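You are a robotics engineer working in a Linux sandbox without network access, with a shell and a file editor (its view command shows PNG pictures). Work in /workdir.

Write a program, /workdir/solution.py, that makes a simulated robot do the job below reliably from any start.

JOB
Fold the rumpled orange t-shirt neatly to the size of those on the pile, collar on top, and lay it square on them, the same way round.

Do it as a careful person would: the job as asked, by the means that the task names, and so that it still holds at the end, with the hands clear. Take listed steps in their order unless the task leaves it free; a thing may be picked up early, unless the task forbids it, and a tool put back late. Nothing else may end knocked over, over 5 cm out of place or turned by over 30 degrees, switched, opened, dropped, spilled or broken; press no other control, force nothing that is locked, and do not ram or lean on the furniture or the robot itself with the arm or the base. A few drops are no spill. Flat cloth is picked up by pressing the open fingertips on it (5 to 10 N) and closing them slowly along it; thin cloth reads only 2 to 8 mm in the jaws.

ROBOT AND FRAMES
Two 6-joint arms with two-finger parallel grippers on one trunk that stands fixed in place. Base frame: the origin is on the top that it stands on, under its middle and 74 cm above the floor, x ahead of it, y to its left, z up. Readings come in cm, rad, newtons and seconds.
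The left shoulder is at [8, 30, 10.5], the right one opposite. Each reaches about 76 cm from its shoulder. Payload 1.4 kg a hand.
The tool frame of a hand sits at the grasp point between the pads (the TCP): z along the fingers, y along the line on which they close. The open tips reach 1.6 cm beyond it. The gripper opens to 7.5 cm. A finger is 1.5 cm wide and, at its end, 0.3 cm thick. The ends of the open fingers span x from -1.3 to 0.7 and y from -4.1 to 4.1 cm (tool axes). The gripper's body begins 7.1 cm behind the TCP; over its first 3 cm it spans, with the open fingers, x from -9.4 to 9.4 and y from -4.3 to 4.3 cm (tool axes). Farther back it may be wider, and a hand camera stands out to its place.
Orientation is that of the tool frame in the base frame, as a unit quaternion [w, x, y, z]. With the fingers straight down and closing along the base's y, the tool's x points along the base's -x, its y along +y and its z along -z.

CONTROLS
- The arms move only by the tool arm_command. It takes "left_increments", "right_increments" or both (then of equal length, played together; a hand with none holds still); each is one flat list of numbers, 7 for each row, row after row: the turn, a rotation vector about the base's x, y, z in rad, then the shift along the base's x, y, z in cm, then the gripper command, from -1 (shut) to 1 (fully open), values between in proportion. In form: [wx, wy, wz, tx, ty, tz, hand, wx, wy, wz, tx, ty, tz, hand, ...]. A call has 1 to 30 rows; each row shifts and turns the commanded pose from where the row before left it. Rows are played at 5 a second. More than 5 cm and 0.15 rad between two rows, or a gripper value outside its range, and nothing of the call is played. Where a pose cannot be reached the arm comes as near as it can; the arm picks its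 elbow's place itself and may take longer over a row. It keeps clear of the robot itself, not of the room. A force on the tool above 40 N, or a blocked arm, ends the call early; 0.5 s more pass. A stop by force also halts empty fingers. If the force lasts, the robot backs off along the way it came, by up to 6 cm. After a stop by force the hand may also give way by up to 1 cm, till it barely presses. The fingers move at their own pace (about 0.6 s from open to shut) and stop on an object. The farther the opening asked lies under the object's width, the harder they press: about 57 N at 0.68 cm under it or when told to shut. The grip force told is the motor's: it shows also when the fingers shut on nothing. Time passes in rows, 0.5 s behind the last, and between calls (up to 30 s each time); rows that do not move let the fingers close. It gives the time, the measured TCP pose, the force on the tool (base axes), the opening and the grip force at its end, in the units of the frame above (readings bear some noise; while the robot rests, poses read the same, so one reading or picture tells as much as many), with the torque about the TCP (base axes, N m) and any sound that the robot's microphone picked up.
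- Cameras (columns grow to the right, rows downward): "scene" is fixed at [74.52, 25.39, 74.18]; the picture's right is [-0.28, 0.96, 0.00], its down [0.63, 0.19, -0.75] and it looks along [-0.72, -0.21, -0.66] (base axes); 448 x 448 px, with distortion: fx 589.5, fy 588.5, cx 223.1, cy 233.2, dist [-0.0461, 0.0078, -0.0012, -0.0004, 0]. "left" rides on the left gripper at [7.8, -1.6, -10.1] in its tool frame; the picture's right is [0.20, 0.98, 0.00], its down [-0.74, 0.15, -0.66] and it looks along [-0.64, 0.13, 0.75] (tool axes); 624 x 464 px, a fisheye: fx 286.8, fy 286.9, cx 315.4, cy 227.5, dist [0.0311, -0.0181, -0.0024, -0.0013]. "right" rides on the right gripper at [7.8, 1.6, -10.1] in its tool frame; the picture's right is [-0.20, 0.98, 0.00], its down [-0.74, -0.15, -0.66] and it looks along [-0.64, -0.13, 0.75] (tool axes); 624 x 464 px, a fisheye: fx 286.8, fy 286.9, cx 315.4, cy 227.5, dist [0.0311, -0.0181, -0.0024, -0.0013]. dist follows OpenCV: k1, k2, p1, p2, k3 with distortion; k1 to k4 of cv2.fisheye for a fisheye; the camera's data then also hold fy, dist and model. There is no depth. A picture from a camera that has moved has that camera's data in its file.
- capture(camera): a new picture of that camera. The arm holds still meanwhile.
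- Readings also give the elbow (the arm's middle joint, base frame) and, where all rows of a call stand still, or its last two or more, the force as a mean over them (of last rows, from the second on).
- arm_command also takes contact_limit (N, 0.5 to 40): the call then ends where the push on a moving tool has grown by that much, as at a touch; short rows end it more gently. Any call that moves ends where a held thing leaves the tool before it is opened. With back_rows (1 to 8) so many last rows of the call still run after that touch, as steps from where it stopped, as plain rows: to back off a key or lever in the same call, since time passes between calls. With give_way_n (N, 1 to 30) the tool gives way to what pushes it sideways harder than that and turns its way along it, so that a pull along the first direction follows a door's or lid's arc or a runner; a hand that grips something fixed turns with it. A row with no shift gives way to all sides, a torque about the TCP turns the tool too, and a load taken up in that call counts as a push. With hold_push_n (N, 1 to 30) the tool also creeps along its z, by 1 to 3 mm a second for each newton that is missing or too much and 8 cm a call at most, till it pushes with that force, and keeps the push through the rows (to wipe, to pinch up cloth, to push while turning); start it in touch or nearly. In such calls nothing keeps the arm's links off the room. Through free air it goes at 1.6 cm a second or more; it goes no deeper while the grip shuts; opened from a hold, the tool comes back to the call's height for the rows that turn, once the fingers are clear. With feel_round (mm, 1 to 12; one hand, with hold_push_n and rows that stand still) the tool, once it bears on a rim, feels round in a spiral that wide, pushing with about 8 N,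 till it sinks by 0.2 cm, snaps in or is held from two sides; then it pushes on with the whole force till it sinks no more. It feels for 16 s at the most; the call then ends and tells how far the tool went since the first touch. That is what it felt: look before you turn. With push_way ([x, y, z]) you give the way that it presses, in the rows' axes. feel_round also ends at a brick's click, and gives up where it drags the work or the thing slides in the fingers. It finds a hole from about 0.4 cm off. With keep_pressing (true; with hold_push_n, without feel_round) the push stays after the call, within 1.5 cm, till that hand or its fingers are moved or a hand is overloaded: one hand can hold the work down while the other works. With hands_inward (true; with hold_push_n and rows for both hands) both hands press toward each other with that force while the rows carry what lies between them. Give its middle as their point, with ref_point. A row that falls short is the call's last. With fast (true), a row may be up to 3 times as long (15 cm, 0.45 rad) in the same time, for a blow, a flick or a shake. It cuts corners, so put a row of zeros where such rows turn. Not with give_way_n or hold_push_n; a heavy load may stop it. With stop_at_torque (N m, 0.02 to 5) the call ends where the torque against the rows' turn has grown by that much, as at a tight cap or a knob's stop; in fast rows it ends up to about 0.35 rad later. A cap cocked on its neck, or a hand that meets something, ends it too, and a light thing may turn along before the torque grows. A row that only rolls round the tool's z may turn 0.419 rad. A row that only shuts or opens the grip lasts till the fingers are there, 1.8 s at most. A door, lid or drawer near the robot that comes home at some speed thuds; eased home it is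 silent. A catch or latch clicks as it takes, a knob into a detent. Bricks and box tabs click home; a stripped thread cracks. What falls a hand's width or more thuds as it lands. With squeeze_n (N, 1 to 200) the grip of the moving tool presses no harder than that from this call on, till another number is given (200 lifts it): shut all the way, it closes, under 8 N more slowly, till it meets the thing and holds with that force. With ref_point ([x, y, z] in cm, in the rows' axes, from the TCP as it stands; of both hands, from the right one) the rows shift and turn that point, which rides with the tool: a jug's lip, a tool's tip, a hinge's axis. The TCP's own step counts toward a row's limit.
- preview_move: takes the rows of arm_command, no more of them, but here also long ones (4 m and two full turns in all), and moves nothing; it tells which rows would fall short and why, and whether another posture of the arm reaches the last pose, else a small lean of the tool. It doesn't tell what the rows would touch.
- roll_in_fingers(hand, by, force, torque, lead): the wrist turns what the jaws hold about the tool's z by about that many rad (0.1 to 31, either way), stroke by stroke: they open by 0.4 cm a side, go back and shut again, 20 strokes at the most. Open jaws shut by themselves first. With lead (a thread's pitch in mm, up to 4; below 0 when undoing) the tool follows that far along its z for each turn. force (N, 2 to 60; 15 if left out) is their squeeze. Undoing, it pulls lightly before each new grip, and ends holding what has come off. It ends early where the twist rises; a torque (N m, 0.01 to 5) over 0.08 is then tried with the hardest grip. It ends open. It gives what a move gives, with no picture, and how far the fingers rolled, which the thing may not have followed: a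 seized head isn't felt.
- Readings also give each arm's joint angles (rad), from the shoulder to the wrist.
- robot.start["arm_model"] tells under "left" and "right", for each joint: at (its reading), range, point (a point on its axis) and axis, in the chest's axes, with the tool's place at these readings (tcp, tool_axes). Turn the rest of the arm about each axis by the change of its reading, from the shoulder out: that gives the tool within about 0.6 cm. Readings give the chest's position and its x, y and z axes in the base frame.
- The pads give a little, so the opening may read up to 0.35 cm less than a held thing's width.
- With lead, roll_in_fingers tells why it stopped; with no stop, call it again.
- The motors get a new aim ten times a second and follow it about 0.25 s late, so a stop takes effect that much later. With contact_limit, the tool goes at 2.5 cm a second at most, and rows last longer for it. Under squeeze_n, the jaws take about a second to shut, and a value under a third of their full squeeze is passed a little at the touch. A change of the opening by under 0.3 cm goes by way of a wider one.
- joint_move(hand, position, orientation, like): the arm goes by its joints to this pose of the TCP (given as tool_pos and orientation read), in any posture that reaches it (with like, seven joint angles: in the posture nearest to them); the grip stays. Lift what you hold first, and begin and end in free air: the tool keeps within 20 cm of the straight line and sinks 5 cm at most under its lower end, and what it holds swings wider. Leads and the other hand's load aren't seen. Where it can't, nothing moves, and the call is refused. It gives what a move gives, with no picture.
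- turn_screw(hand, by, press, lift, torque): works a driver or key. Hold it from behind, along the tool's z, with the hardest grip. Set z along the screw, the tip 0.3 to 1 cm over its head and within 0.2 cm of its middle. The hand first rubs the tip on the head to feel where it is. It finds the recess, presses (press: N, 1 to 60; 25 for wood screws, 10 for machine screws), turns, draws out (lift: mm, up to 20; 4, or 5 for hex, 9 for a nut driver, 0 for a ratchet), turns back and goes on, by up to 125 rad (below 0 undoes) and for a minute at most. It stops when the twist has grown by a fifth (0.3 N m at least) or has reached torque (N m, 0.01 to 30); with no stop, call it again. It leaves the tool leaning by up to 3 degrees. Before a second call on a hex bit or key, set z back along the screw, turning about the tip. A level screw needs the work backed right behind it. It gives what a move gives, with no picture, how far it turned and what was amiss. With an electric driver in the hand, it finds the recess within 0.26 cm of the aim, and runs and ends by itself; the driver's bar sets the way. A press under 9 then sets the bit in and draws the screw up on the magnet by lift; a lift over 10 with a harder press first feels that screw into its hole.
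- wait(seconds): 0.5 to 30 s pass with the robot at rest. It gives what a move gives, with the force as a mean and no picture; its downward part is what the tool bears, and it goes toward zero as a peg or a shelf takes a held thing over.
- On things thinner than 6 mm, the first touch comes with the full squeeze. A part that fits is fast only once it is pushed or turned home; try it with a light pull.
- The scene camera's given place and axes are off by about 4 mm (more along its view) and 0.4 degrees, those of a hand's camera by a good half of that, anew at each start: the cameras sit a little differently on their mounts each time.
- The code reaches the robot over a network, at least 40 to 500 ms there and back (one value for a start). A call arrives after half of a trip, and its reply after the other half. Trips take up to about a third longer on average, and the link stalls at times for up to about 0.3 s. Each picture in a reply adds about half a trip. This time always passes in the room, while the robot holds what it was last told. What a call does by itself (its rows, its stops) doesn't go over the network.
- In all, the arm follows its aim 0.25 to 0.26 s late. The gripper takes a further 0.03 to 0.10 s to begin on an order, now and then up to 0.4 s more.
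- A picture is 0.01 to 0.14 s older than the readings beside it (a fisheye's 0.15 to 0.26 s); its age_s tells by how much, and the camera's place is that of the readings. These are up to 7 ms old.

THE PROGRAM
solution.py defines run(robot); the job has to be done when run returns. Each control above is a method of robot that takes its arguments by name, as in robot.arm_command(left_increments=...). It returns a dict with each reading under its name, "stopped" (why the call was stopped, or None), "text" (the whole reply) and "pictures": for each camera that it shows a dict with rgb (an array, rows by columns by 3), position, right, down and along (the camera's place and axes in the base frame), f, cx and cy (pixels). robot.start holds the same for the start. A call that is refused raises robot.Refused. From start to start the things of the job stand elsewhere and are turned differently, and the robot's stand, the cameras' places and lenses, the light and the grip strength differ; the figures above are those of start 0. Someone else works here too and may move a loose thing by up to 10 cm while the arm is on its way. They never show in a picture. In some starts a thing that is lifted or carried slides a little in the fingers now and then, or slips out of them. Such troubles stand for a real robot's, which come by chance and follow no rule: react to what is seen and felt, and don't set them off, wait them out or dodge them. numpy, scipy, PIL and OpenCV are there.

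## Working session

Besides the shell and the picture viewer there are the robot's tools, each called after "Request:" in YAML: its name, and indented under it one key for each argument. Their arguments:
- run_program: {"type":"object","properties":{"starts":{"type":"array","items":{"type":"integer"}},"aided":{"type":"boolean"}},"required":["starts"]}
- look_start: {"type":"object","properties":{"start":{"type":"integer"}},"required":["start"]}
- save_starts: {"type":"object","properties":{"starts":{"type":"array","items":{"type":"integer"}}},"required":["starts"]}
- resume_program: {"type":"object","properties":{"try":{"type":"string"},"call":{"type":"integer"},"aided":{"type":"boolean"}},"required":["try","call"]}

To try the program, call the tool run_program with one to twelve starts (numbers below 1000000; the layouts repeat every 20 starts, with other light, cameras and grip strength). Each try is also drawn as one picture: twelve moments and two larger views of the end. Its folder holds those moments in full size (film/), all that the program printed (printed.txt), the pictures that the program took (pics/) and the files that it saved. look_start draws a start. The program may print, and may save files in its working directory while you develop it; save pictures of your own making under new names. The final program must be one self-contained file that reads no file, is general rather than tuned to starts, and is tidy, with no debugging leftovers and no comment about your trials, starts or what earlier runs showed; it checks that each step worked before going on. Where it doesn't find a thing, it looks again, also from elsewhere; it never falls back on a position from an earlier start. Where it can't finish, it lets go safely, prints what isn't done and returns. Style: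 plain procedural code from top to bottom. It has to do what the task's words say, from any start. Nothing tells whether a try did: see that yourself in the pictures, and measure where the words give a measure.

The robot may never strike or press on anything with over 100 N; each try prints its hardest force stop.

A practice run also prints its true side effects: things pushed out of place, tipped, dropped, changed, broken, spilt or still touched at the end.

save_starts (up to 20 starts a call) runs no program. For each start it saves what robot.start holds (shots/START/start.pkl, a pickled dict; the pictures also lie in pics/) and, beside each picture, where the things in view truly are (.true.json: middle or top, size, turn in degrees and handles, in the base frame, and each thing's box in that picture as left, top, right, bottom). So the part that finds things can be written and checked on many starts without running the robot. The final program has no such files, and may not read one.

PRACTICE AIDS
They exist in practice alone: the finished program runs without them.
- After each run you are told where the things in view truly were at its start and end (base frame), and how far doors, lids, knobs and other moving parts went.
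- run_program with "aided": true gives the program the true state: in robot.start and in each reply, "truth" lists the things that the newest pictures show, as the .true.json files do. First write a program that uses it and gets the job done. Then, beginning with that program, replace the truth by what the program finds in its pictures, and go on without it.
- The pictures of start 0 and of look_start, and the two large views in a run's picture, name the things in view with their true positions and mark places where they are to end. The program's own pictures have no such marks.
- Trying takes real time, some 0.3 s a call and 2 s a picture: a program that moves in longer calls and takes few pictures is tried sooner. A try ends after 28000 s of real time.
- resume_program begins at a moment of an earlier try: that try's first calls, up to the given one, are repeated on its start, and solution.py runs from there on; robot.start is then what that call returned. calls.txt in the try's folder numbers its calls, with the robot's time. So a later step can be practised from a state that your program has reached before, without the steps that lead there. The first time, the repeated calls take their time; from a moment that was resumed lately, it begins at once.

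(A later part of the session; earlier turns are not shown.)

```bash
cd /workdir && ls dev runs && wc -l dev/*.py && cat dev/mk.sh && cat dev/kin.py dev/see.py
```

```text
dev:
cal1.py
cal2.py
cal3.py
cal4.py
cal5.py
cal6.py
calib.py
col.py
common.py
common1.py
dbg.py
dl.sh
e1.py
e2.py
e3.py
e4.py
e5.py
e6.py
e7.py
emb.py
f6.py
fake.py
fitballs.py
geo.py
kin.py
mk.sh
mont.py
mot.py
mot0.py
mot1.py
see.py
v.py
viewsearch.py

runs:
002_start7
003_start0
004_start0
005_start0
006_start13
006_start2
006_start4
006_start7
007_start0
007_start1
007_start13
007_start5
007_start7
007_start8
008_start0
008_start1
008_start10
008_start12
008_start13
008_start14
008_start4
008_start5
008_start7
008_start8
009_start0
009_start1
009_start3
010_start8
011_start8
   45 dev/cal1.py
   24 dev/cal2.py
   19 dev/cal3.py
   15 dev/cal4.py
   38 dev/cal5.py
   11 dev/cal6.py
    6 dev/calib.py
   13 dev/col.py
   70 dev/common.py
   86 dev/common1.py
   36 dev/dbg.py
   18 dev/e1.py
   18 dev/e2.py
   20 dev/e3.py
   52 dev/e4.py
   32 dev/e5.py
   53 dev/e6.py
   14 dev/e7.py
   13 dev/emb.py
    4 dev/f6.py
   39 dev/fake.py
   59 dev/fitballs.py
   34 dev/geo.py
   86 dev/kin.py
   17 dev/mont.py
  173 dev/mot.py
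   59 dev/mot0.py
  146 dev/mot1.py
  209 dev/see.py
   14 dev/v.py
   32 dev/viewsearch.py
 1455 total
#!/bin/bash
cd /workdir; cat dev/kin.py dev/see.py dev/mot.py dev/dbg.py dev/common.py "$@" > solution.py; python3 -c "import ast;ast.parse(open('solution.py').read())"; date
from types import SimpleNamespace

import cv2
import numpy as np
from scipy import ndimage as ndi
from scipy.optimize import least_squares
from scipy.spatial.transform import Rotation as Rot

HANDS = ("left", "right")
SIDE = {"left": 1, "right": -1}
UP = np.array([0.0, 0.0, 1.0])
DOWN = np.diag([-1.0, 1.0, -1.0])
UPPER, FORE, WRIST, FORE_BEND = 26.4, 25.225, 7.4, 1.811
TCP_FROM_WRIST = np.array([4.4, 0.0, 16.63])
LOW = np.array([-2.58, -1.536, 0.4, -1.536, 0.035, -2.059])
HIGH = np.array([3.02, 2.059, 3.054, 1.536, 3.107, 2.059])


def unit(v):
    v = np.asarray(v, float)
    return v / max(np.linalg.norm(v), 1e-9)


def spin(axis, degrees):
    c, s = np.cos(np.radians(degrees)), np.sin(np.radians(degrees))
    return np.array({"x": [[1, 0, 0], [0, c, -s], [0, s, c]], "y": [[c, 0, s], [0, 1, 0], [-s, 0, c]],
                     "z": [[c, -s, 0], [s, c, 0], [0, 0, 1]]}[axis])


def heading(v):
    return float(np.degrees(np.arctan2(v[1], v[0])))


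def toward(degrees):
    return np.array([np.cos(np.radians(degrees)), np.sin(np.radians(degrees))])


def wrap(degrees):
    return (degrees + 180.0) % 360.0 - 180.0


def at(xy, z):
    return np.array([xy[0], xy[1], z], float)


def foot(hand):
    return np.array([6.0, 30.0 * SIDE[hand], 10.5])


def joints_for(hand, pos, rot):
    """Joint angles that put the tool at a pose; out of reach, the elbow's angle lies beyond its stop."""
    wrist = np.asarray(pos, float) - rot @ TCP_FROM_WRIST - foot(hand)
    yaw = np.arctan2(wrist[1], wrist[0])
    out = np.array([np.cos(yaw), np.sin(yaw), 0.0])
    across = np.array([-out[1], out[0], 0.0])
    along = rot[:, 2]
    pitch = np.arctan2(along[2], along @ out)
    r = wrist @ out - 2.0 - WRIST * np.cos(pitch)
    z = wrist[2] - WRIST * np.sin(pitch)
    cos_bend = (r * r + z * z - UPPER ** 2 - FORE ** 2) / (2 * UPPER * FORE)
    bend = np.arccos(np.clip(cos_bend, -1, 0.99)) - 5 * max(cos_bend - 0.99, 0)
    upper = np.arctan2(z, r) + np.arctan2(FORE * np.sin(bend), UPPER + FORE * np.cos(bend))
    q1 = np.pi / 2 - upper
    q2 = FORE_BEND - q1 - (upper - bend)
    q3 = np.pi / 2 - q1 - q2 - pitch
    q4 = np.pi / 2 + SIDE[hand] * np.arcsin(np.clip(along @ across, -1, 1))
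    level = np.sin(pitch) * out - np.cos(pitch) * UP
    q5 = SIDE[hand] * np.arctan2(rot[:, 1] @ level, rot[:, 0] @ level)
    return np.array([-SIDE[hand] * yaw, q1, q2, q3, q4, q5])


def chain(hand, q):
    """Shoulder, elbow, two wrist points and TCP for these joint angles, and the tool's axes."""
    s = SIDE[hand]
    out = np.array([np.cos(q[0]), -s * np.sin(q[0]), 0.0])
    pitches = (np.pi / 2 - q[1], FORE_BEND - q[1] - q[2], np.pi / 2 - q[1] - q[2] - q[3])
    points = [foot(hand) + 2.0 * out]
    for length, pitch in zip((UPPER, FORE, WRIST), pitches):
        points.append(points[-1] + length * (np.cos(pitch) * out + np.sin(pitch) * UP))
    yaw, pitch, sway, roll = np.degrees([-s * q[0], -pitches[2] - np.pi / 2, s * (q[4] - np.pi / 2), s * q[5]])
    rot = spin("z", yaw) @ spin("y", pitch) @ spin("x", sway) @ spin("z", roll) @ DOWN
    return np.array(points + [points[-1] + rot @ TCP_FROM_WRIST]), rot


def matrix(quat):
    return Rot.from_quat([quat[1], quat[2], quat[3], quat[0]]).as_matrix()


# ---------------------------------------------------------------- cameras

SCALE = 5.0
CORNER = np.array([-10.0, -56.0])
GRID = CORNER + np.stack(np.mgrid[0:300, 0:560], -1) / SCALE
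JOINT_DOUBT = np.array([0.006, 0.008, 0.008, 0.05, 0.05, 0.05])
MOUNT_DOUBT = np.array([0.004, 0.004, 0.004, 0.2, 0.2, 0.2])
FOOT_DOUBT = np.array([0.006, 0.02, 0.005, 1.0, 0.7, 0.4])
JOINT_PLAY = 0.003


def pixel(xy):
    """Row and column of table points in the top view."""
    return (np.asarray(xy, float)[..., :2] - CORNER) * SCALE


def sample(image, xy, order=1):
    return ndi.map_coordinates(np.asarray(image, np.float32), np.moveaxis(pixel(np.atleast_2d(xy)), -1, 0),
                               order=order, mode="nearest")


def disc(radius):
    return cv2.getStructuringElement(cv2.MORPH_ELLIPSE, (2 * int(round(radius * SCALE)) + 1,) * 2)


def morph(mask, how, radius):
    return cv2.morphologyEx(mask.astype(np.uint8), how, disc(radius)) > 0


def rays(picture, pixels):
    """Viewing directions of pixels, in the camera's own axes."""
    lens = np.array([[picture["f"], 0, picture["cx"]], [0, picture["fy"], picture["cy"]], [0, 0, 1.0]])
    undistort = cv2.fisheye.undistortPoints if picture["model"] == "fisheye" else cv2.undistortPoints
    flat = undistort(np.array(pixels, float).reshape(-1, 1, 2), lens, np.array(picture["dist"], float))[:, 0]
    ways = np.c_[flat, np.ones(len(flat))]
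    return ways / np.linalg.norm(ways, axis=1, keepdims=True)


def project(view, points):
    """Columns and rows at which a view shows points; far outside where it cannot show them."""
    picture, k = view.picture, view.picture["dist"]
    x, y, z = np.moveaxis((points - view.origin) @ view.axes, -1, 0)
    if picture["model"] == "fisheye":
        r = np.hypot(x, y) + 1e-9
        angle = np.arctan2(r, z)
        gain = angle * np.polyval([k[3], k[2], k[1], k[0], 1], angle * angle) / r
        a, b, seen = x * gain, y * gain, angle < 1.05
    else:
        x, y = x / np.maximum(z, 1), y / np.maximum(z, 1)
        r2 = x * x + y * y
        gain = np.polyval([k[4], k[1], k[0], 1], r2)
        a = x * gain + 2 * k[2] * x * y + k[3] * (r2 + 2 * x * x)
        b = y * gain + k[2] * (r2 + 2 * y * y) + 2 * k[3] * x * y
        seen = r2 < 1
    return (np.where(seen, picture["f"] * a + picture["cx"], -99).astype(np.float32),
            np.where(seen, picture["fy"] * b + picture["cy"], -99).astype(np.float32))


def tones(rgb):
    """Red against green and blue against green, which hardly change with the light, and the brightness."""
    r, g, b = np.moveaxis(cv2.GaussianBlur(np.asarray(rgb, np.float32), (0, 0), 0.8) + 2, -1, 0)
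    return np.log(r / g), np.log(b / g), r, g


def colours(rgb, mat_tone):
    """Masks of the mat, the wood, the orange cloth and its blue print, judged against the mat's colour."""
    red, blue, r, g = tones(rgb)
    red, blue = red - mat_tone[0], blue - mat_tone[1]
    return SimpleNamespace(mat=(red < 0.2) & (red > -0.25) & (abs(blue) < 0.16) & (g > 18),
                           wood=(red > 0.45) & (red < 0.75) & (blue < 0) & (r > 60),
                           orange=(red > 0.78) & (blue < -0.2) & (r > 28),
                           blue=(blue > 0.42) & (red < 0.35) & (g > 25), red=red)


def mat_lines(picture, kinds):
    """Straight borders between mat and wood: the outward normal of each one's viewing plane, and its end rays."""
    red = tones(picture["rgb"])[2]
    mat = cv2.morphologyEx(kinds.mat.astype(np.uint8), cv2.MORPH_OPEN, np.ones((3, 3)))
    steps = np.arange(-3, 4.1, 0.5)
    edge, beyond = np.zeros((0, 2)), np.zeros((0, 2))
    for contour in cv2.findContours(mat, cv2.RETR_EXTERNAL, cv2.CHAIN_APPROX_NONE)[0]:
        if len(contour) < 100:
            continue
        border = contour[:, 0].astype(float)
        run = np.roll(border, -4, 0) - np.roll(border, 4, 0)
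        out = np.c_[-run[:, 1], run[:, 0]] / (np.linalg.norm(run, axis=1, keepdims=True) + 1e-9)
        across = np.moveaxis(border[:, None] + out[:, None] * steps[:, None], -1, 0)[::-1]
        profile = ndi.map_coordinates(red, across, order=1)
        dark, rise = profile[:, :1], profile[:, -3:].max(1, keepdims=True) - profile[:, :1]
        offset = steps[-1] + 0.25 - 0.5 * np.clip((profile - dark) / (rise + 1e-6), 0, 1).sum(1, keepdims=True)
        good = (ndi.map_coordinates(kinds.wood, across[:, :, -1], order=0) > 0) & (rise[:, 0] > 25)
        good &= np.hypot(border[:, 0] - picture["cx"], border[:, 1] - picture["cy"]) < 1.04 * picture["f"]
        edge = np.vstack([edge, (border + out * offset)[good][::2]])
        beyond = np.vstack([beyond, (border + out * 5)[good][::2]])
    if len(edge) < 25:
        return []
    edge, beyond, lines = rays(picture, edge), rays(picture, beyond), []
    chance = np.random.default_rng(0)
    while len(edge) >= 25 and len(lines) < 4:
        normals = np.cross(*edge[chance.integers(len(edge), size=(2, 300))])
        normals = normals[np.linalg.norm(normals, axis=1) > 0.03]
        near = abs(normals @ edge.T) < np.linalg.norm(normals, axis=1, keepdims=True) * 0.6 / picture["f"]
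        if not len(near) or near.sum(1).max() < 25:
            break
        on = near[near.sum(1).argmax()]
        _, run, normal = np.linalg.svd(edge[on], full_matrices=False)[2]
        ends = edge[on][[(edge[on] @ run).argmin(), (edge[on] @ run).argmax()]]
        lines.append((normal * np.sign((beyond[on] @ normal).sum()), ends - np.outer(ends @ normal, normal)))
        rest = abs(edge @ normal) > 2.5 / picture["f"]
        edge, beyond = edge[rest], beyond[rest]
    return lines


def make_view(name, picture, reading):
    """A picture with its camera's pose as the robot reads it, and the mat's borders in it."""
    red, blue, _, g = tones(picture["rgb"])
    green = (red < -0.15) & (blue < -0.03) & (g > 30)
    mat_tone = (np.median(red[green]), np.median(blue[green])) if green.sum() > 1500 else (-0.33, -0.23)
    view = SimpleNamespace(name=name, picture=picture, mat_tone=mat_tone, lines=[],
                           origin=np.array(picture["position"], float),
                           axes=np.array([picture["right"], picture["down"], picture["along"]], float).T)
    pos, rot = np.zeros(3), np.eye(3)
    if name in HANDS:
        pos, rot = np.array(reading[name + "_tool_pos"]), matrix(reading[name + "_orientation"])
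        view.joints = joints_for(name, pos, rot)
    view.mount = (rot.T @ (view.origin - pos), rot.T @ view.axes)
    for normal, ends in mat_lines(picture, colours(picture["rgb"], mat_tone)):
        facing = heading(view.axes @ normal)
        if abs(wrap(4 * facing)) < 80:
            view.lines.append((int(round(facing / 90)) % 4, ends))
    return view


def true_pose(hand, joints, errors):
    """Where a tool truly is at these joint readings. The errors: six of joints, six of camera, six of the foot."""
    points, rot = chain(hand, joints + errors[:6])
    lean = cv2.Rodrigues(errors[12:15].copy())[0]
    return foot(hand) + errors[15:] + lean @ (points[-1] - foot(hand)), lean @ rot


def camera_pose(view, errors, play):
    """Where a view's camera truly was, given the lasting errors and the joints' play in this view."""
    pos, rot = true_pose(view.name, view.joints + play, errors) if view.name in HANDS else (np.zeros(3), np.eye(3))
    return pos + rot @ (view.mount[0] + errors[9:12]), rot @ view.mount[1] @ cv2.Rodrigues(errors[6:9].copy())[0]


def line_misses(view, errors, play, mat):
    """By how much, in units of their precision, a view's borders miss the mat's four sides."""
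    origin, axes = camera_pose(view, errors, play)
    misses = [np.zeros(0)]
    for side, ends in view.lines:
        out = toward(mat[4] + 90 * side)
        misses.append(ends @ axes.T @ unit(at(out * origin[2], mat[side] - out @ origin[:2])) / 0.0012)
    return np.concatenate(misses)


def slopes(function, x):
    value = function(x)
    return value, np.array([(function(x + 1e-5 * step) - value) / 1e-5 for step in np.eye(len(x))]).T


def distrust(misses, limit):
    """A variance for each miss that grows fast for borders which miss by more than the limit."""
    return np.repeat(1 + (misses.reshape(-1, 2) ** 2).mean(1) ** 2 / limit ** 4 * (1 + limit ** 2), 2)


def calibrate(cell, views):
    """Finds the errors of arms and cameras, and the mat's sides, that fit all views together."""
    names = HANDS + ("scene",)
    arm = np.r_[JOINT_DOUBT, MOUNT_DOUBT, FOOT_DOUBT]
    doubt = np.r_[arm, arm, 1.7 * arm, [99.0] * 4, 0.5]
    x = np.r_[np.zeros(54), [25.0] * 4, 0.0]
    for limit in (None, None, None, None, 150, 100, 70, 50, 30, 20, 15):
        weight, pull = np.diag(doubt ** -2.0), -x / doubt ** 2
        for view in (view for view in views if view.lines):
            own = np.r_[18 * names.index(view.name) + np.arange(18), 54:59]
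            misses, slope = slopes(lambda v: line_misses(view, v[:18], np.zeros(6), v[18:]), x[own])
            noise = np.diag(distrust(misses, limit) if limit else 400 + misses ** 2 / 4)
            trust = np.linalg.inv(noise + JOINT_PLAY ** 2 * slope[:, :6] @ slope[:, :6].T)
            weight[np.ix_(own, own)] += slope.T @ trust @ slope
            pull[own] -= slope.T @ trust @ misses
        x = x + np.linalg.solve(weight, pull)
    cell.errors, cell.mat = dict(zip(names, x[:54].reshape(3, 18))), x[54:]


def register(cell, view):
    """Corrects a view's pose by the calibration and by the mat's borders that it shows."""
    errors, play = cell.errors[view.name], np.zeros(6)
    for limit in (40, 20, 8, 4) if view.name in HANDS and view.lines else ():
        misses, slope = slopes(lambda v: line_misses(view, errors, v, cell.mat), play)
        trusted = slope.T / distrust(misses, limit)
        play = play - np.linalg.solve(trusted @ slope + np.eye(6) / JOINT_PLAY ** 2,
                                      trusted @ misses + play / JOINT_PLAY ** 2)
    view.origin, view.axes = camera_pose(view, errors, play)
    view.play = play
    return view


def from_above(view, height):
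    """The view as it would look from straight above if all it shows lay at this height."""
    points = np.dstack([GRID, np.full(GRID.shape[:2], height)])
    rgb = cv2.remap(np.ascontiguousarray(view.picture["rgb"]), *project(view, points), cv2.INTER_LINEAR)
    top = colours(rgb, view.mat_tone)
    top.rgb = rgb
    top.seen = morph(rgb.any(2), cv2.MORPH_ERODE, 0.4)
    top.sharp = view.picture["f"] * (view.origin[2] - height) / ((points - view.origin) ** 2).sum(2)
    return top
```

```bash
cd /workdir && cat dev/mot.py dev/dbg.py dev/common.py
```

```text
# ---------------------------------------------------------------- moving

TIP = 1.6
WIDEST = 7.5
LOOSE, LEVEL = (0.7, 1.0, 1.0), (0.7, 1.0, 12.0)
BALL_SIZES = np.array([5.5, 6.2, 4.5, 3.7, 3.7, 5.3, 3.5, 3.5, 3.5, 4.2, 3.5, 3.7, 3.5, 3.7, 2.5, 1.7, 2.0])
HAND_BALLS = np.array([[-4.4, 0, -11.5], [-4.4, 0, -8], [-1.5, 0, -4.5], [0, 0, -1], [7.8, -1.6, -10.6]])
REST = {"left": np.array([-0.3, -0.1, 1.4, 1.42, 1.57, 0.5]), "right": np.array([0.0, -0.1, 1.4, 1.42, 1.57, 0.5])}


class Trouble(Exception):
    """A step that cannot be done as planned."""


def facing(yaw, lean, bank):
    """Fingers down and the hand's camera looking along yaw; the fingertips lean that way and bank to its left."""
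    return spin("z", yaw) @ spin("y", -lean) @ spin("x", bank) @ DOWN


def posture(cell, hand, tip, angles):
    """The joint readings at which the fingertips truly are at this place, facing by these angles."""
    errors, rot = cell.errors[hand], facing(*angles)
    lean = cv2.Rodrigues(errors[12:15].copy())[0]
    pos = foot(hand) + lean.T @ (tip - TIP * rot[:, 2] - foot(hand) - errors[15:])
    return joints_for(hand, pos, lean.T @ rot) - errors[:6]


def tip_pose(cell, hand, q):
    pos, rot = true_pose(hand, q, cell.errors[hand])
    return pos + TIP * rot[:, 2], Rot.from_matrix(rot @ DOWN).as_euler("ZYX", degrees=True) * [1, -1, 1]


def measured_joints(cell, hand):
    return joints_for(hand, cell.reading[hand + "_tool_pos"], matrix(cell.reading[hand + "_orientation"]))


def aimed_tip(cell, hand):
    return tip_pose(cell, hand, cell.aim[hand])[0]


def true_tip(cell, hand):
    return tip_pose(cell, hand, measured_joints(cell, hand))[0]


def balls(hand, q):
    """Middles of the balls that cover an arm, from its foot to its camera."""
    (shoulder, elbow, wrist, knuckle, tcp), rot = chain(hand, q)
    raised = np.cross([wrist - elbow, knuckle - wrist], [SIDE[hand] * np.sin(q[0]), np.cos(q[0]), 0])
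    quarters = np.arange(1, 5)[:, None] / 4
    return np.vstack([foot(hand) - 5 * UP, shoulder, shoulder + quarters * (elbow - shoulder),
                      elbow + quarters * (wrist - elbow) + 0.16 * (1 - quarters) * raised[0],
                      knuckle, knuckle + 0.95 * raised[1], tcp + (HAND_BALLS * [1, SIDE[hand], 1]) @ rot.T])


def rooms(cell, joints):
    """The room (cm) that arms in these postures leave to all around them, and their joints' way to the stops."""
    arms, size = {hand: balls(hand, joints.get(hand, cell.aim[hand])) for hand in HANDS}, BALL_SIZES
    room = [(np.linalg.norm(arms["left"][:, None] - arms["right"], axis=2) - size[:, None] - size).min(1)]
    for hand, q in joints.items():
        arm = arms[hand]
        off_pile = np.maximum(abs(arm - at(cell.pile, 0)) - [12, 10, 2], 0)
        room += [(np.linalg.norm(arm[10:, None] - arm[:5], axis=2) - size[10:, None] - size[:5]).min(1),
                 np.hypot(arm[:, 0], arm[:, 1]) - size - np.interp(arm[:, 2], [9, 17], [5, 1.5]),
                 (np.minimum(arm[:, 2], np.linalg.norm(off_pile, axis=1) - 3) - size)[[9, 12, 13, 16]],
                 arm[2:, 1] - size[2:] - cell.wall, 15 * (q - LOW - 0.03), 15 * (HIGH - 0.03 - q)]
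    return np.concatenate(room)


def room_along(cell, paths):
    return min(rooms(cell, dict(zip(paths, joints))).min() for joints in zip(*paths.values()))


def arrange(cell, tips, wishes, guess, firmness):
    """Angles near the wished ones at which the hands reach these places with room to spare; joints; the cost."""
    def joints(angles):
        return {hand: posture(cell, hand, tips[hand], own) for hand, own in zip(tips, angles.reshape(-1, 3))}

    def misses(angles):
        return np.r_[((angles.reshape(-1, 3) - wishes) * firmness).ravel() / 30,
                     2 * np.maximum(1.5 - rooms(cell, joints(angles)), 0)]

    best = least_squares(lambda change: misses(np.ravel(guess) + change), np.zeros(np.size(guess)), x_scale=8,
                         ftol=1e-3, max_nfev=30)
    angles = guess + best.x.reshape(-1, 3)
    return angles, joints(angles), best.cost


def plan(cell, ways, pace, ends, firmness):
    """Joint paths that lead fingertips through waypoints in step, while the hands turn toward their end angles."""
    places, first = zip(*(tip_pose(cell, hand, cell.aim[hand]) for hand in ways))
    knots = np.array([np.vstack([place, way]) for place, way in zip(places, ways.values())])
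    marks = np.r_[0, np.cumsum(np.linalg.norm(np.diff(knots, axis=1), axis=2).max(0) + 1e-6)]
    turn = wrap(np.array([ends.get(hand, own) for hand, own in zip(ways, first)]) - first)
    steps = int(np.ceil(marks[-1] / pace - 1e-3))
    angles, paths = np.array(first), {hand: [] for hand in ways}
    for share in np.linspace(0, 1, steps + 1)[1:]:
        tips = {hand: np.array([np.interp(share * marks[-1], marks, column) for column in way.T])
                for hand, way in zip(ways, knots)}
        angles, joints, _ = arrange(cell, tips, first + share * turn, angles + turn / steps, firmness)
        for hand in ways:
            paths[hand].append(joints[hand])
    return paths


def sweep(cell, goals, pace=4.5):
    """Joint paths that go straight to these postures."""
    steps = 1
    for hand, goal in goals.items():
        path = np.c_[np.linspace(cell.aim[hand], goal, 12), np.zeros(12)]
        rows = 11 * np.array([row_between(hand, a, b) for a, b in zip(path, path[1:])])
        steps = max(steps, np.linalg.norm(rows[:, :3], axis=1).max() / 0.145,
                    np.linalg.norm(rows[:, 3:6], axis=1).max() / pace)
    return {hand: np.linspace(cell.aim[hand], goal, int(np.ceil(steps)) + 1)[1:] for hand, goal in goals.items()}


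def play(cell, paths, gaps=None, rest=0, **options):
    """Plays joint paths, one row a step or more where a step is long. A gap is a number or one for each step."""
    steps = max(len(path) for path in paths.values()) + rest
    gaps = {hand: np.atleast_1d((gaps or {}).get(hand, cell.gap[hand])) for hand in paths}
    states = [{hand: np.r_[cell.aim[hand], cell.gap[hand]] for hand in paths}]
    for i in range(steps):
        old = states[-1]
        new = {hand: np.r_[path[min(i, len(path) - 1)], gaps[hand][min(i, len(gaps[hand]) - 1)]]
               for hand, path in paths.items()}
        for pieces in range(1, 99):
            between = [{hand: old[hand] + (new[hand] - old[hand]) * k / pieces for hand in paths}
                       for k in range(pieces + 1)]
            rows = np.array([row_between(hand, a[hand], b[hand])
                             for a, b in zip(between, between[1:]) for hand in paths])
            if np.linalg.norm(rows[:, :3], axis=1).max() < 0.149 and np.linalg.norm(rows[:, 3:6], axis=1).max() < 4.95:
                break
        states += between[1:]
    for first in range(0, len(states) - 1, 30):
        part = states[first:first + 31]
        rows = {hand + "_increments": [v for a, b in zip(part, part[1:]) for v in row_between(hand, a[hand], b[hand])]
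                for hand in paths}
        cell.reading = cell.robot.arm_command(**rows, **options)
        astray = False
        for hand in paths:
            cell.aim[hand], cell.gap[hand] = part[-1][hand][:6], part[-1][hand][6]
            astray |= np.linalg.norm(chain(hand, cell.aim[hand])[0][-1] - cell.reading[hand + "_tool_pos"]) > 5
        if cell.reading["stopped"] or astray:
            for hand in paths:
                cell.aim[hand] = measured_joints(cell, hand)
            raise Trouble(cell.reading["stopped"] or "a move fell short")


def row_between(hand, old, new):
    (before, old_rot), (after, new_rot) = chain(hand, old), chain(hand, new)
    return [float(v) for v in (*Rot.from_matrix(new_rot @ old_rot.T).as_rotvec(), *(after[-1] - before[-1]),
                               np.clip(2 * new[6] / WIDEST - 1, -1, 1))]


def glide(cell, ways, pace=3.0, ends=None, firmness=LOOSE, **how):
    play(cell, plan(cell, ways, pace, ends or {}, firmness), **how)


def swing(cell, goals, **how):
    """Takes empty hands to postures; where the straight way is not clear, they first draw back one by one."""
    def retreat(hand):
        return sweep(cell, {hand: REST[hand]})

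    for hand in sorted(goals, key=lambda hand: -room_along(cell, retreat(hand))):
        least = min(rooms(cell, goals).min(), rooms(cell, cell.aim).min(), 0.3)
        if room_along(cell, sweep(cell, goals)) < least - 0.3:
            play(cell, retreat(hand))
    play(cell, sweep(cell, goals), **how)


def look(cell, name):
    return make_view(name, cell.robot.capture(camera=name)["pictures"][name], cell.reading)


# ---------------------------------------------------------------- practice only
import time as _time, pickle as _pickle
np.set_printoptions(precision=2, suppress=True, linewidth=220)
DBG = SimpleNamespace(n=0, truth=None, t0=_time.time(), k=0)
def log(*a):
    with open('log.txt', 'a') as f: print(*a, file=f)
def shirt():
    return DBG.truth
def _truth(r):
    for x in r.get('truth') or []:
        if x['name'] == 'orange t-shirt': DBG.truth = x; return {k: x[k] for k in x if k not in ('name', 'box')}
class Spy:
    def __init__(self, robot):
        self.robot = robot; self.start = robot.start; self.Refused = robot.Refused; _truth(robot.start); self.cell = None
    def __getattr__(self, k):
        def f(**kw):
            DBG.n += 1; r = getattr(self.robot, k)(**kw); log('#', DBG.n, k, r['text'][:300].replace('\n', ' ') if k == 'preview_move' else ''); return r
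        return f
    def capture(self, camera):
        DBG.n += 1; r = self.robot.capture(camera=camera); log('#', DBG.n, 'cap', camera, _truth(r) or ''); return r
    def arm_command(self, **kw):
        DBG.n += 1; r = self.robot.arm_command(**kw); s = ''
        for h in HANDS:
            if h + '_increments' in kw:
                rows = np.reshape(kw[h + '_increments'], (-1, 7)); want = chain(h, self.cell.aim[h])[0][-1] + rows[:, 3:6].sum(0)
                q = joints_for(h, r[h + '_tool_pos'], matrix(r[h + '_orientation']))
                s += f" | {h[0]} tip {tip_pose(self.cell, h, q)[0].round(1)} {tip_pose(self.cell, h, q)[1].round().astype(int)} err {(r[h + '_tool_pos'] - want).round(1)} F {np.round(r[h + '_ft_force']).astype(int)} gap {r[h + '_finger_gap']}"
        extra = [l for l in r['text'].split('\n') if not l.startswith(('left_', 'right_', 'chest', 'clock', 'left joints', 'right joints', 'stops so', 'hardest'))]
        log('#', DBG.n, 't', r['clock'], 'real', round(_time.time() - DBG.t0), 'rows', len(rows), s, *extra)
        return r
def dump(name, obj):
    _pickle.dump(obj, open(f'{DBG.n:03d}_{name}.pkl', 'wb'))
def show(name, rgb):
    cv2.imwrite(f'{DBG.n:03d}_{name}.jpg', np.ascontiguousarray(rgb[..., ::-1]), [cv2.IMWRITE_JPEG_QUALITY, 93])

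SURVEY={'right':np.array([0.40,-0.36,1.28,1.42,1.05,1.45]),'left':np.array([0.0,-0.36,1.3,1.42,1.1,1.55])}
_play=play
def play(cell,paths,**how):
    r=room_along(cell,paths)
    if r<0.7: log('ROOM',round(r,1),[(int(x.argmin()),float(x.min().round(1))) for x in (rooms(cell,dict(zip(paths,j))) for j in zip(*paths.values())) if x.min()<.7][:8])
    _play(cell,paths,**how)
def pose(cell,h,tip,yaw,lean=0):
    return arrange(cell,{h:np.array(tip,float)},[[yaw,lean,0]],[[yaw,lean,0]],LOOSE)[1][h]
def begin(robot):
    robot=Spy(robot); s=robot.start
    cell=SimpleNamespace(robot=robot,reading=s,errors={n:np.zeros(18) for n in HANDS+('scene',)},gap={h:(0 if s[h+'_finger_gap']<1 else s[h+'_finger_gap']) for h in HANDS})
    robot.cell=cell; cell.pile=np.array([28.5,-27.5]); cell.wall=-43
    cell.aim={h:measured_joints(cell,h) for h in HANDS}
    return cell
def learn(cell):
    s=cell.reading
    views=[make_view(n,p,s) for n,p in s['pictures'].items()]
    P=lambda h,x,y,z,yaw,lean=0:pose(cell,h,[x,y*SIDE[h],z],yaw*SIDE[h],lean)
    for g in ({h:P(h,26,16,14,-100) for h in HANDS},
              {'left':P('left',36,-2,14,-50),'right':P('right',24,22,16,-10)},
              {'left':P('left',17,0,14,-5),'right':P('right',34,20,18,30)},
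              {'right':P('right',17,0,14,-5),'left':P('left',34,22,18,30)},
              {'right':P('right',36,-4,14,-50),'left':P('left',26,28,16,10)},
              SURVEY):
        swing(cell,g,gaps={h:0.3 for h in HANDS},rest=1)
        views+=[look(cell,h) for h in HANDS]
    views.append(look(cell,'scene'))
    calibrate(cell,views); log('mat',cell.mat); dump('cal',(cell.errors,cell.mat)); cell.pile=np.array([28.5,-cell.mat[3]-11.5]); cell.wall=-cell.mat[3]-27
    for v in views: register(cell,v)
    log([float(abs(line_misses(v,cell.errors[v.name],v.play,cell.mat)).max(initial=0).round(1)) for v in views])
    report(views[-3:])
    return views
def report(views):
    dump('views',views)
    show('top',fuse(views).rgb[:,50:520])
def survey(cell,hands=HANDS):
    swing(cell,{h:SURVEY[h] for h in hands},gaps={h:0.3 for h in hands},rest=1)
    views=[register(cell,look(cell,n)) for n in tuple(hands)+('scene',)]; report(views); return views

def fuse(views,height=0.3):
    tops=[from_above(v,height) for v in views]
    vote=sum(t.sharp**2*t.seen*(1.0*(t.orange|t.blue)-(t.mat|t.wood)) for t in tops)
    w=[t.sharp**6*t.seen*(1e-3+(t.orange|t.blue|t.mat|t.wood))+1e-12 for t in tops]
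    rgb=(sum(x[...,None]*t.rgb for x,t in zip(w,tops))/sum(w)[...,None]).astype('u1')
    return SimpleNamespace(vote=vote,rgb=rgb)
def cloth_mask(cell,views):
    m=morph(fuse(views).vote>0,cv2.MORPH_OPEN,0.4)&(GRID[...,1]>-cell.mat[3]-1)&(GRID[...,0]<cell.mat[0]+4)
    lab,n=ndi.label(morph(m,cv2.MORPH_CLOSE,0.6))
    return ndi.binary_fill_holes(lab==1+np.argmax(np.bincount(lab.ravel(),minlength=2)[1:]))
tip=aimed_tip; real=true_tip
def pinch(cell,spots,gap=3.5,press=0.8,over=8,firm=LEVEL):
    hands=list(spots); W=np.array([spots[h][1] for h in hands],float)
    A,_,cost=arrange(cell,{h:at(spots[h][0],0) for h in hands},W,W,firm); log('pinch',A.round(),round(cost,2))
    swing(cell,arrange(cell,{h:at(spots[h][0],over) for h in hands},A,A,LOOSE)[1],gaps={h:gap for h in hands})
    zs=[over-3,3,1.5,0.5,-press/2,-press,-press]+[-press+0.06*k for k in range(1,5)]
    J=[arrange(cell,{h:at(spots[h][0],z) for h in hands},A,A,LOOSE)[1] if z>2 else {h:posture(cell,h,at(spots[h][0],z),a) for h,a in zip(hands,A)} for z in zs]
    try: play(cell,{h:[j[h] for j in J] for h in hands},gaps={h:np.r_[[gap]*7,np.linspace(gap,0,5)[1:]] for h in hands})
    except Trouble: play(cell,{h:[J[-1][h]]*2 for h in hands},gaps={h:0 for h in hands})
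    return dict(zip(hands,A))
def let_go(cell,hands,gap=3.5,up=8,away=(0,0)):
    glide(cell,{h:[tip(cell,h)+[0,0,.3]] for h in hands},pace=.1,gaps={h:np.linspace(0,gap,4)[1:] for h in hands},firmness=(9,9,9))
    glide(cell,{h:[tip(cell,h)+at(away,.7),tip(cell,h)+at(away,up)] for h in hands},pace=2)
def stretch(cell):
    span=lambda:np.linalg.norm(real(cell,'left')-real(cell,'right'))
    for k in range(9):
        glide(cell,{h:[tip(cell,h)+[0,2*SIDE[h],0]] for h in HANDS})
        lag=np.linalg.norm(tip(cell,'left')-tip(cell,'right'))-span(); log('span',span(),lag)
        if lag>2.3 or span()>56: break
    return span()-(lag-1)
```

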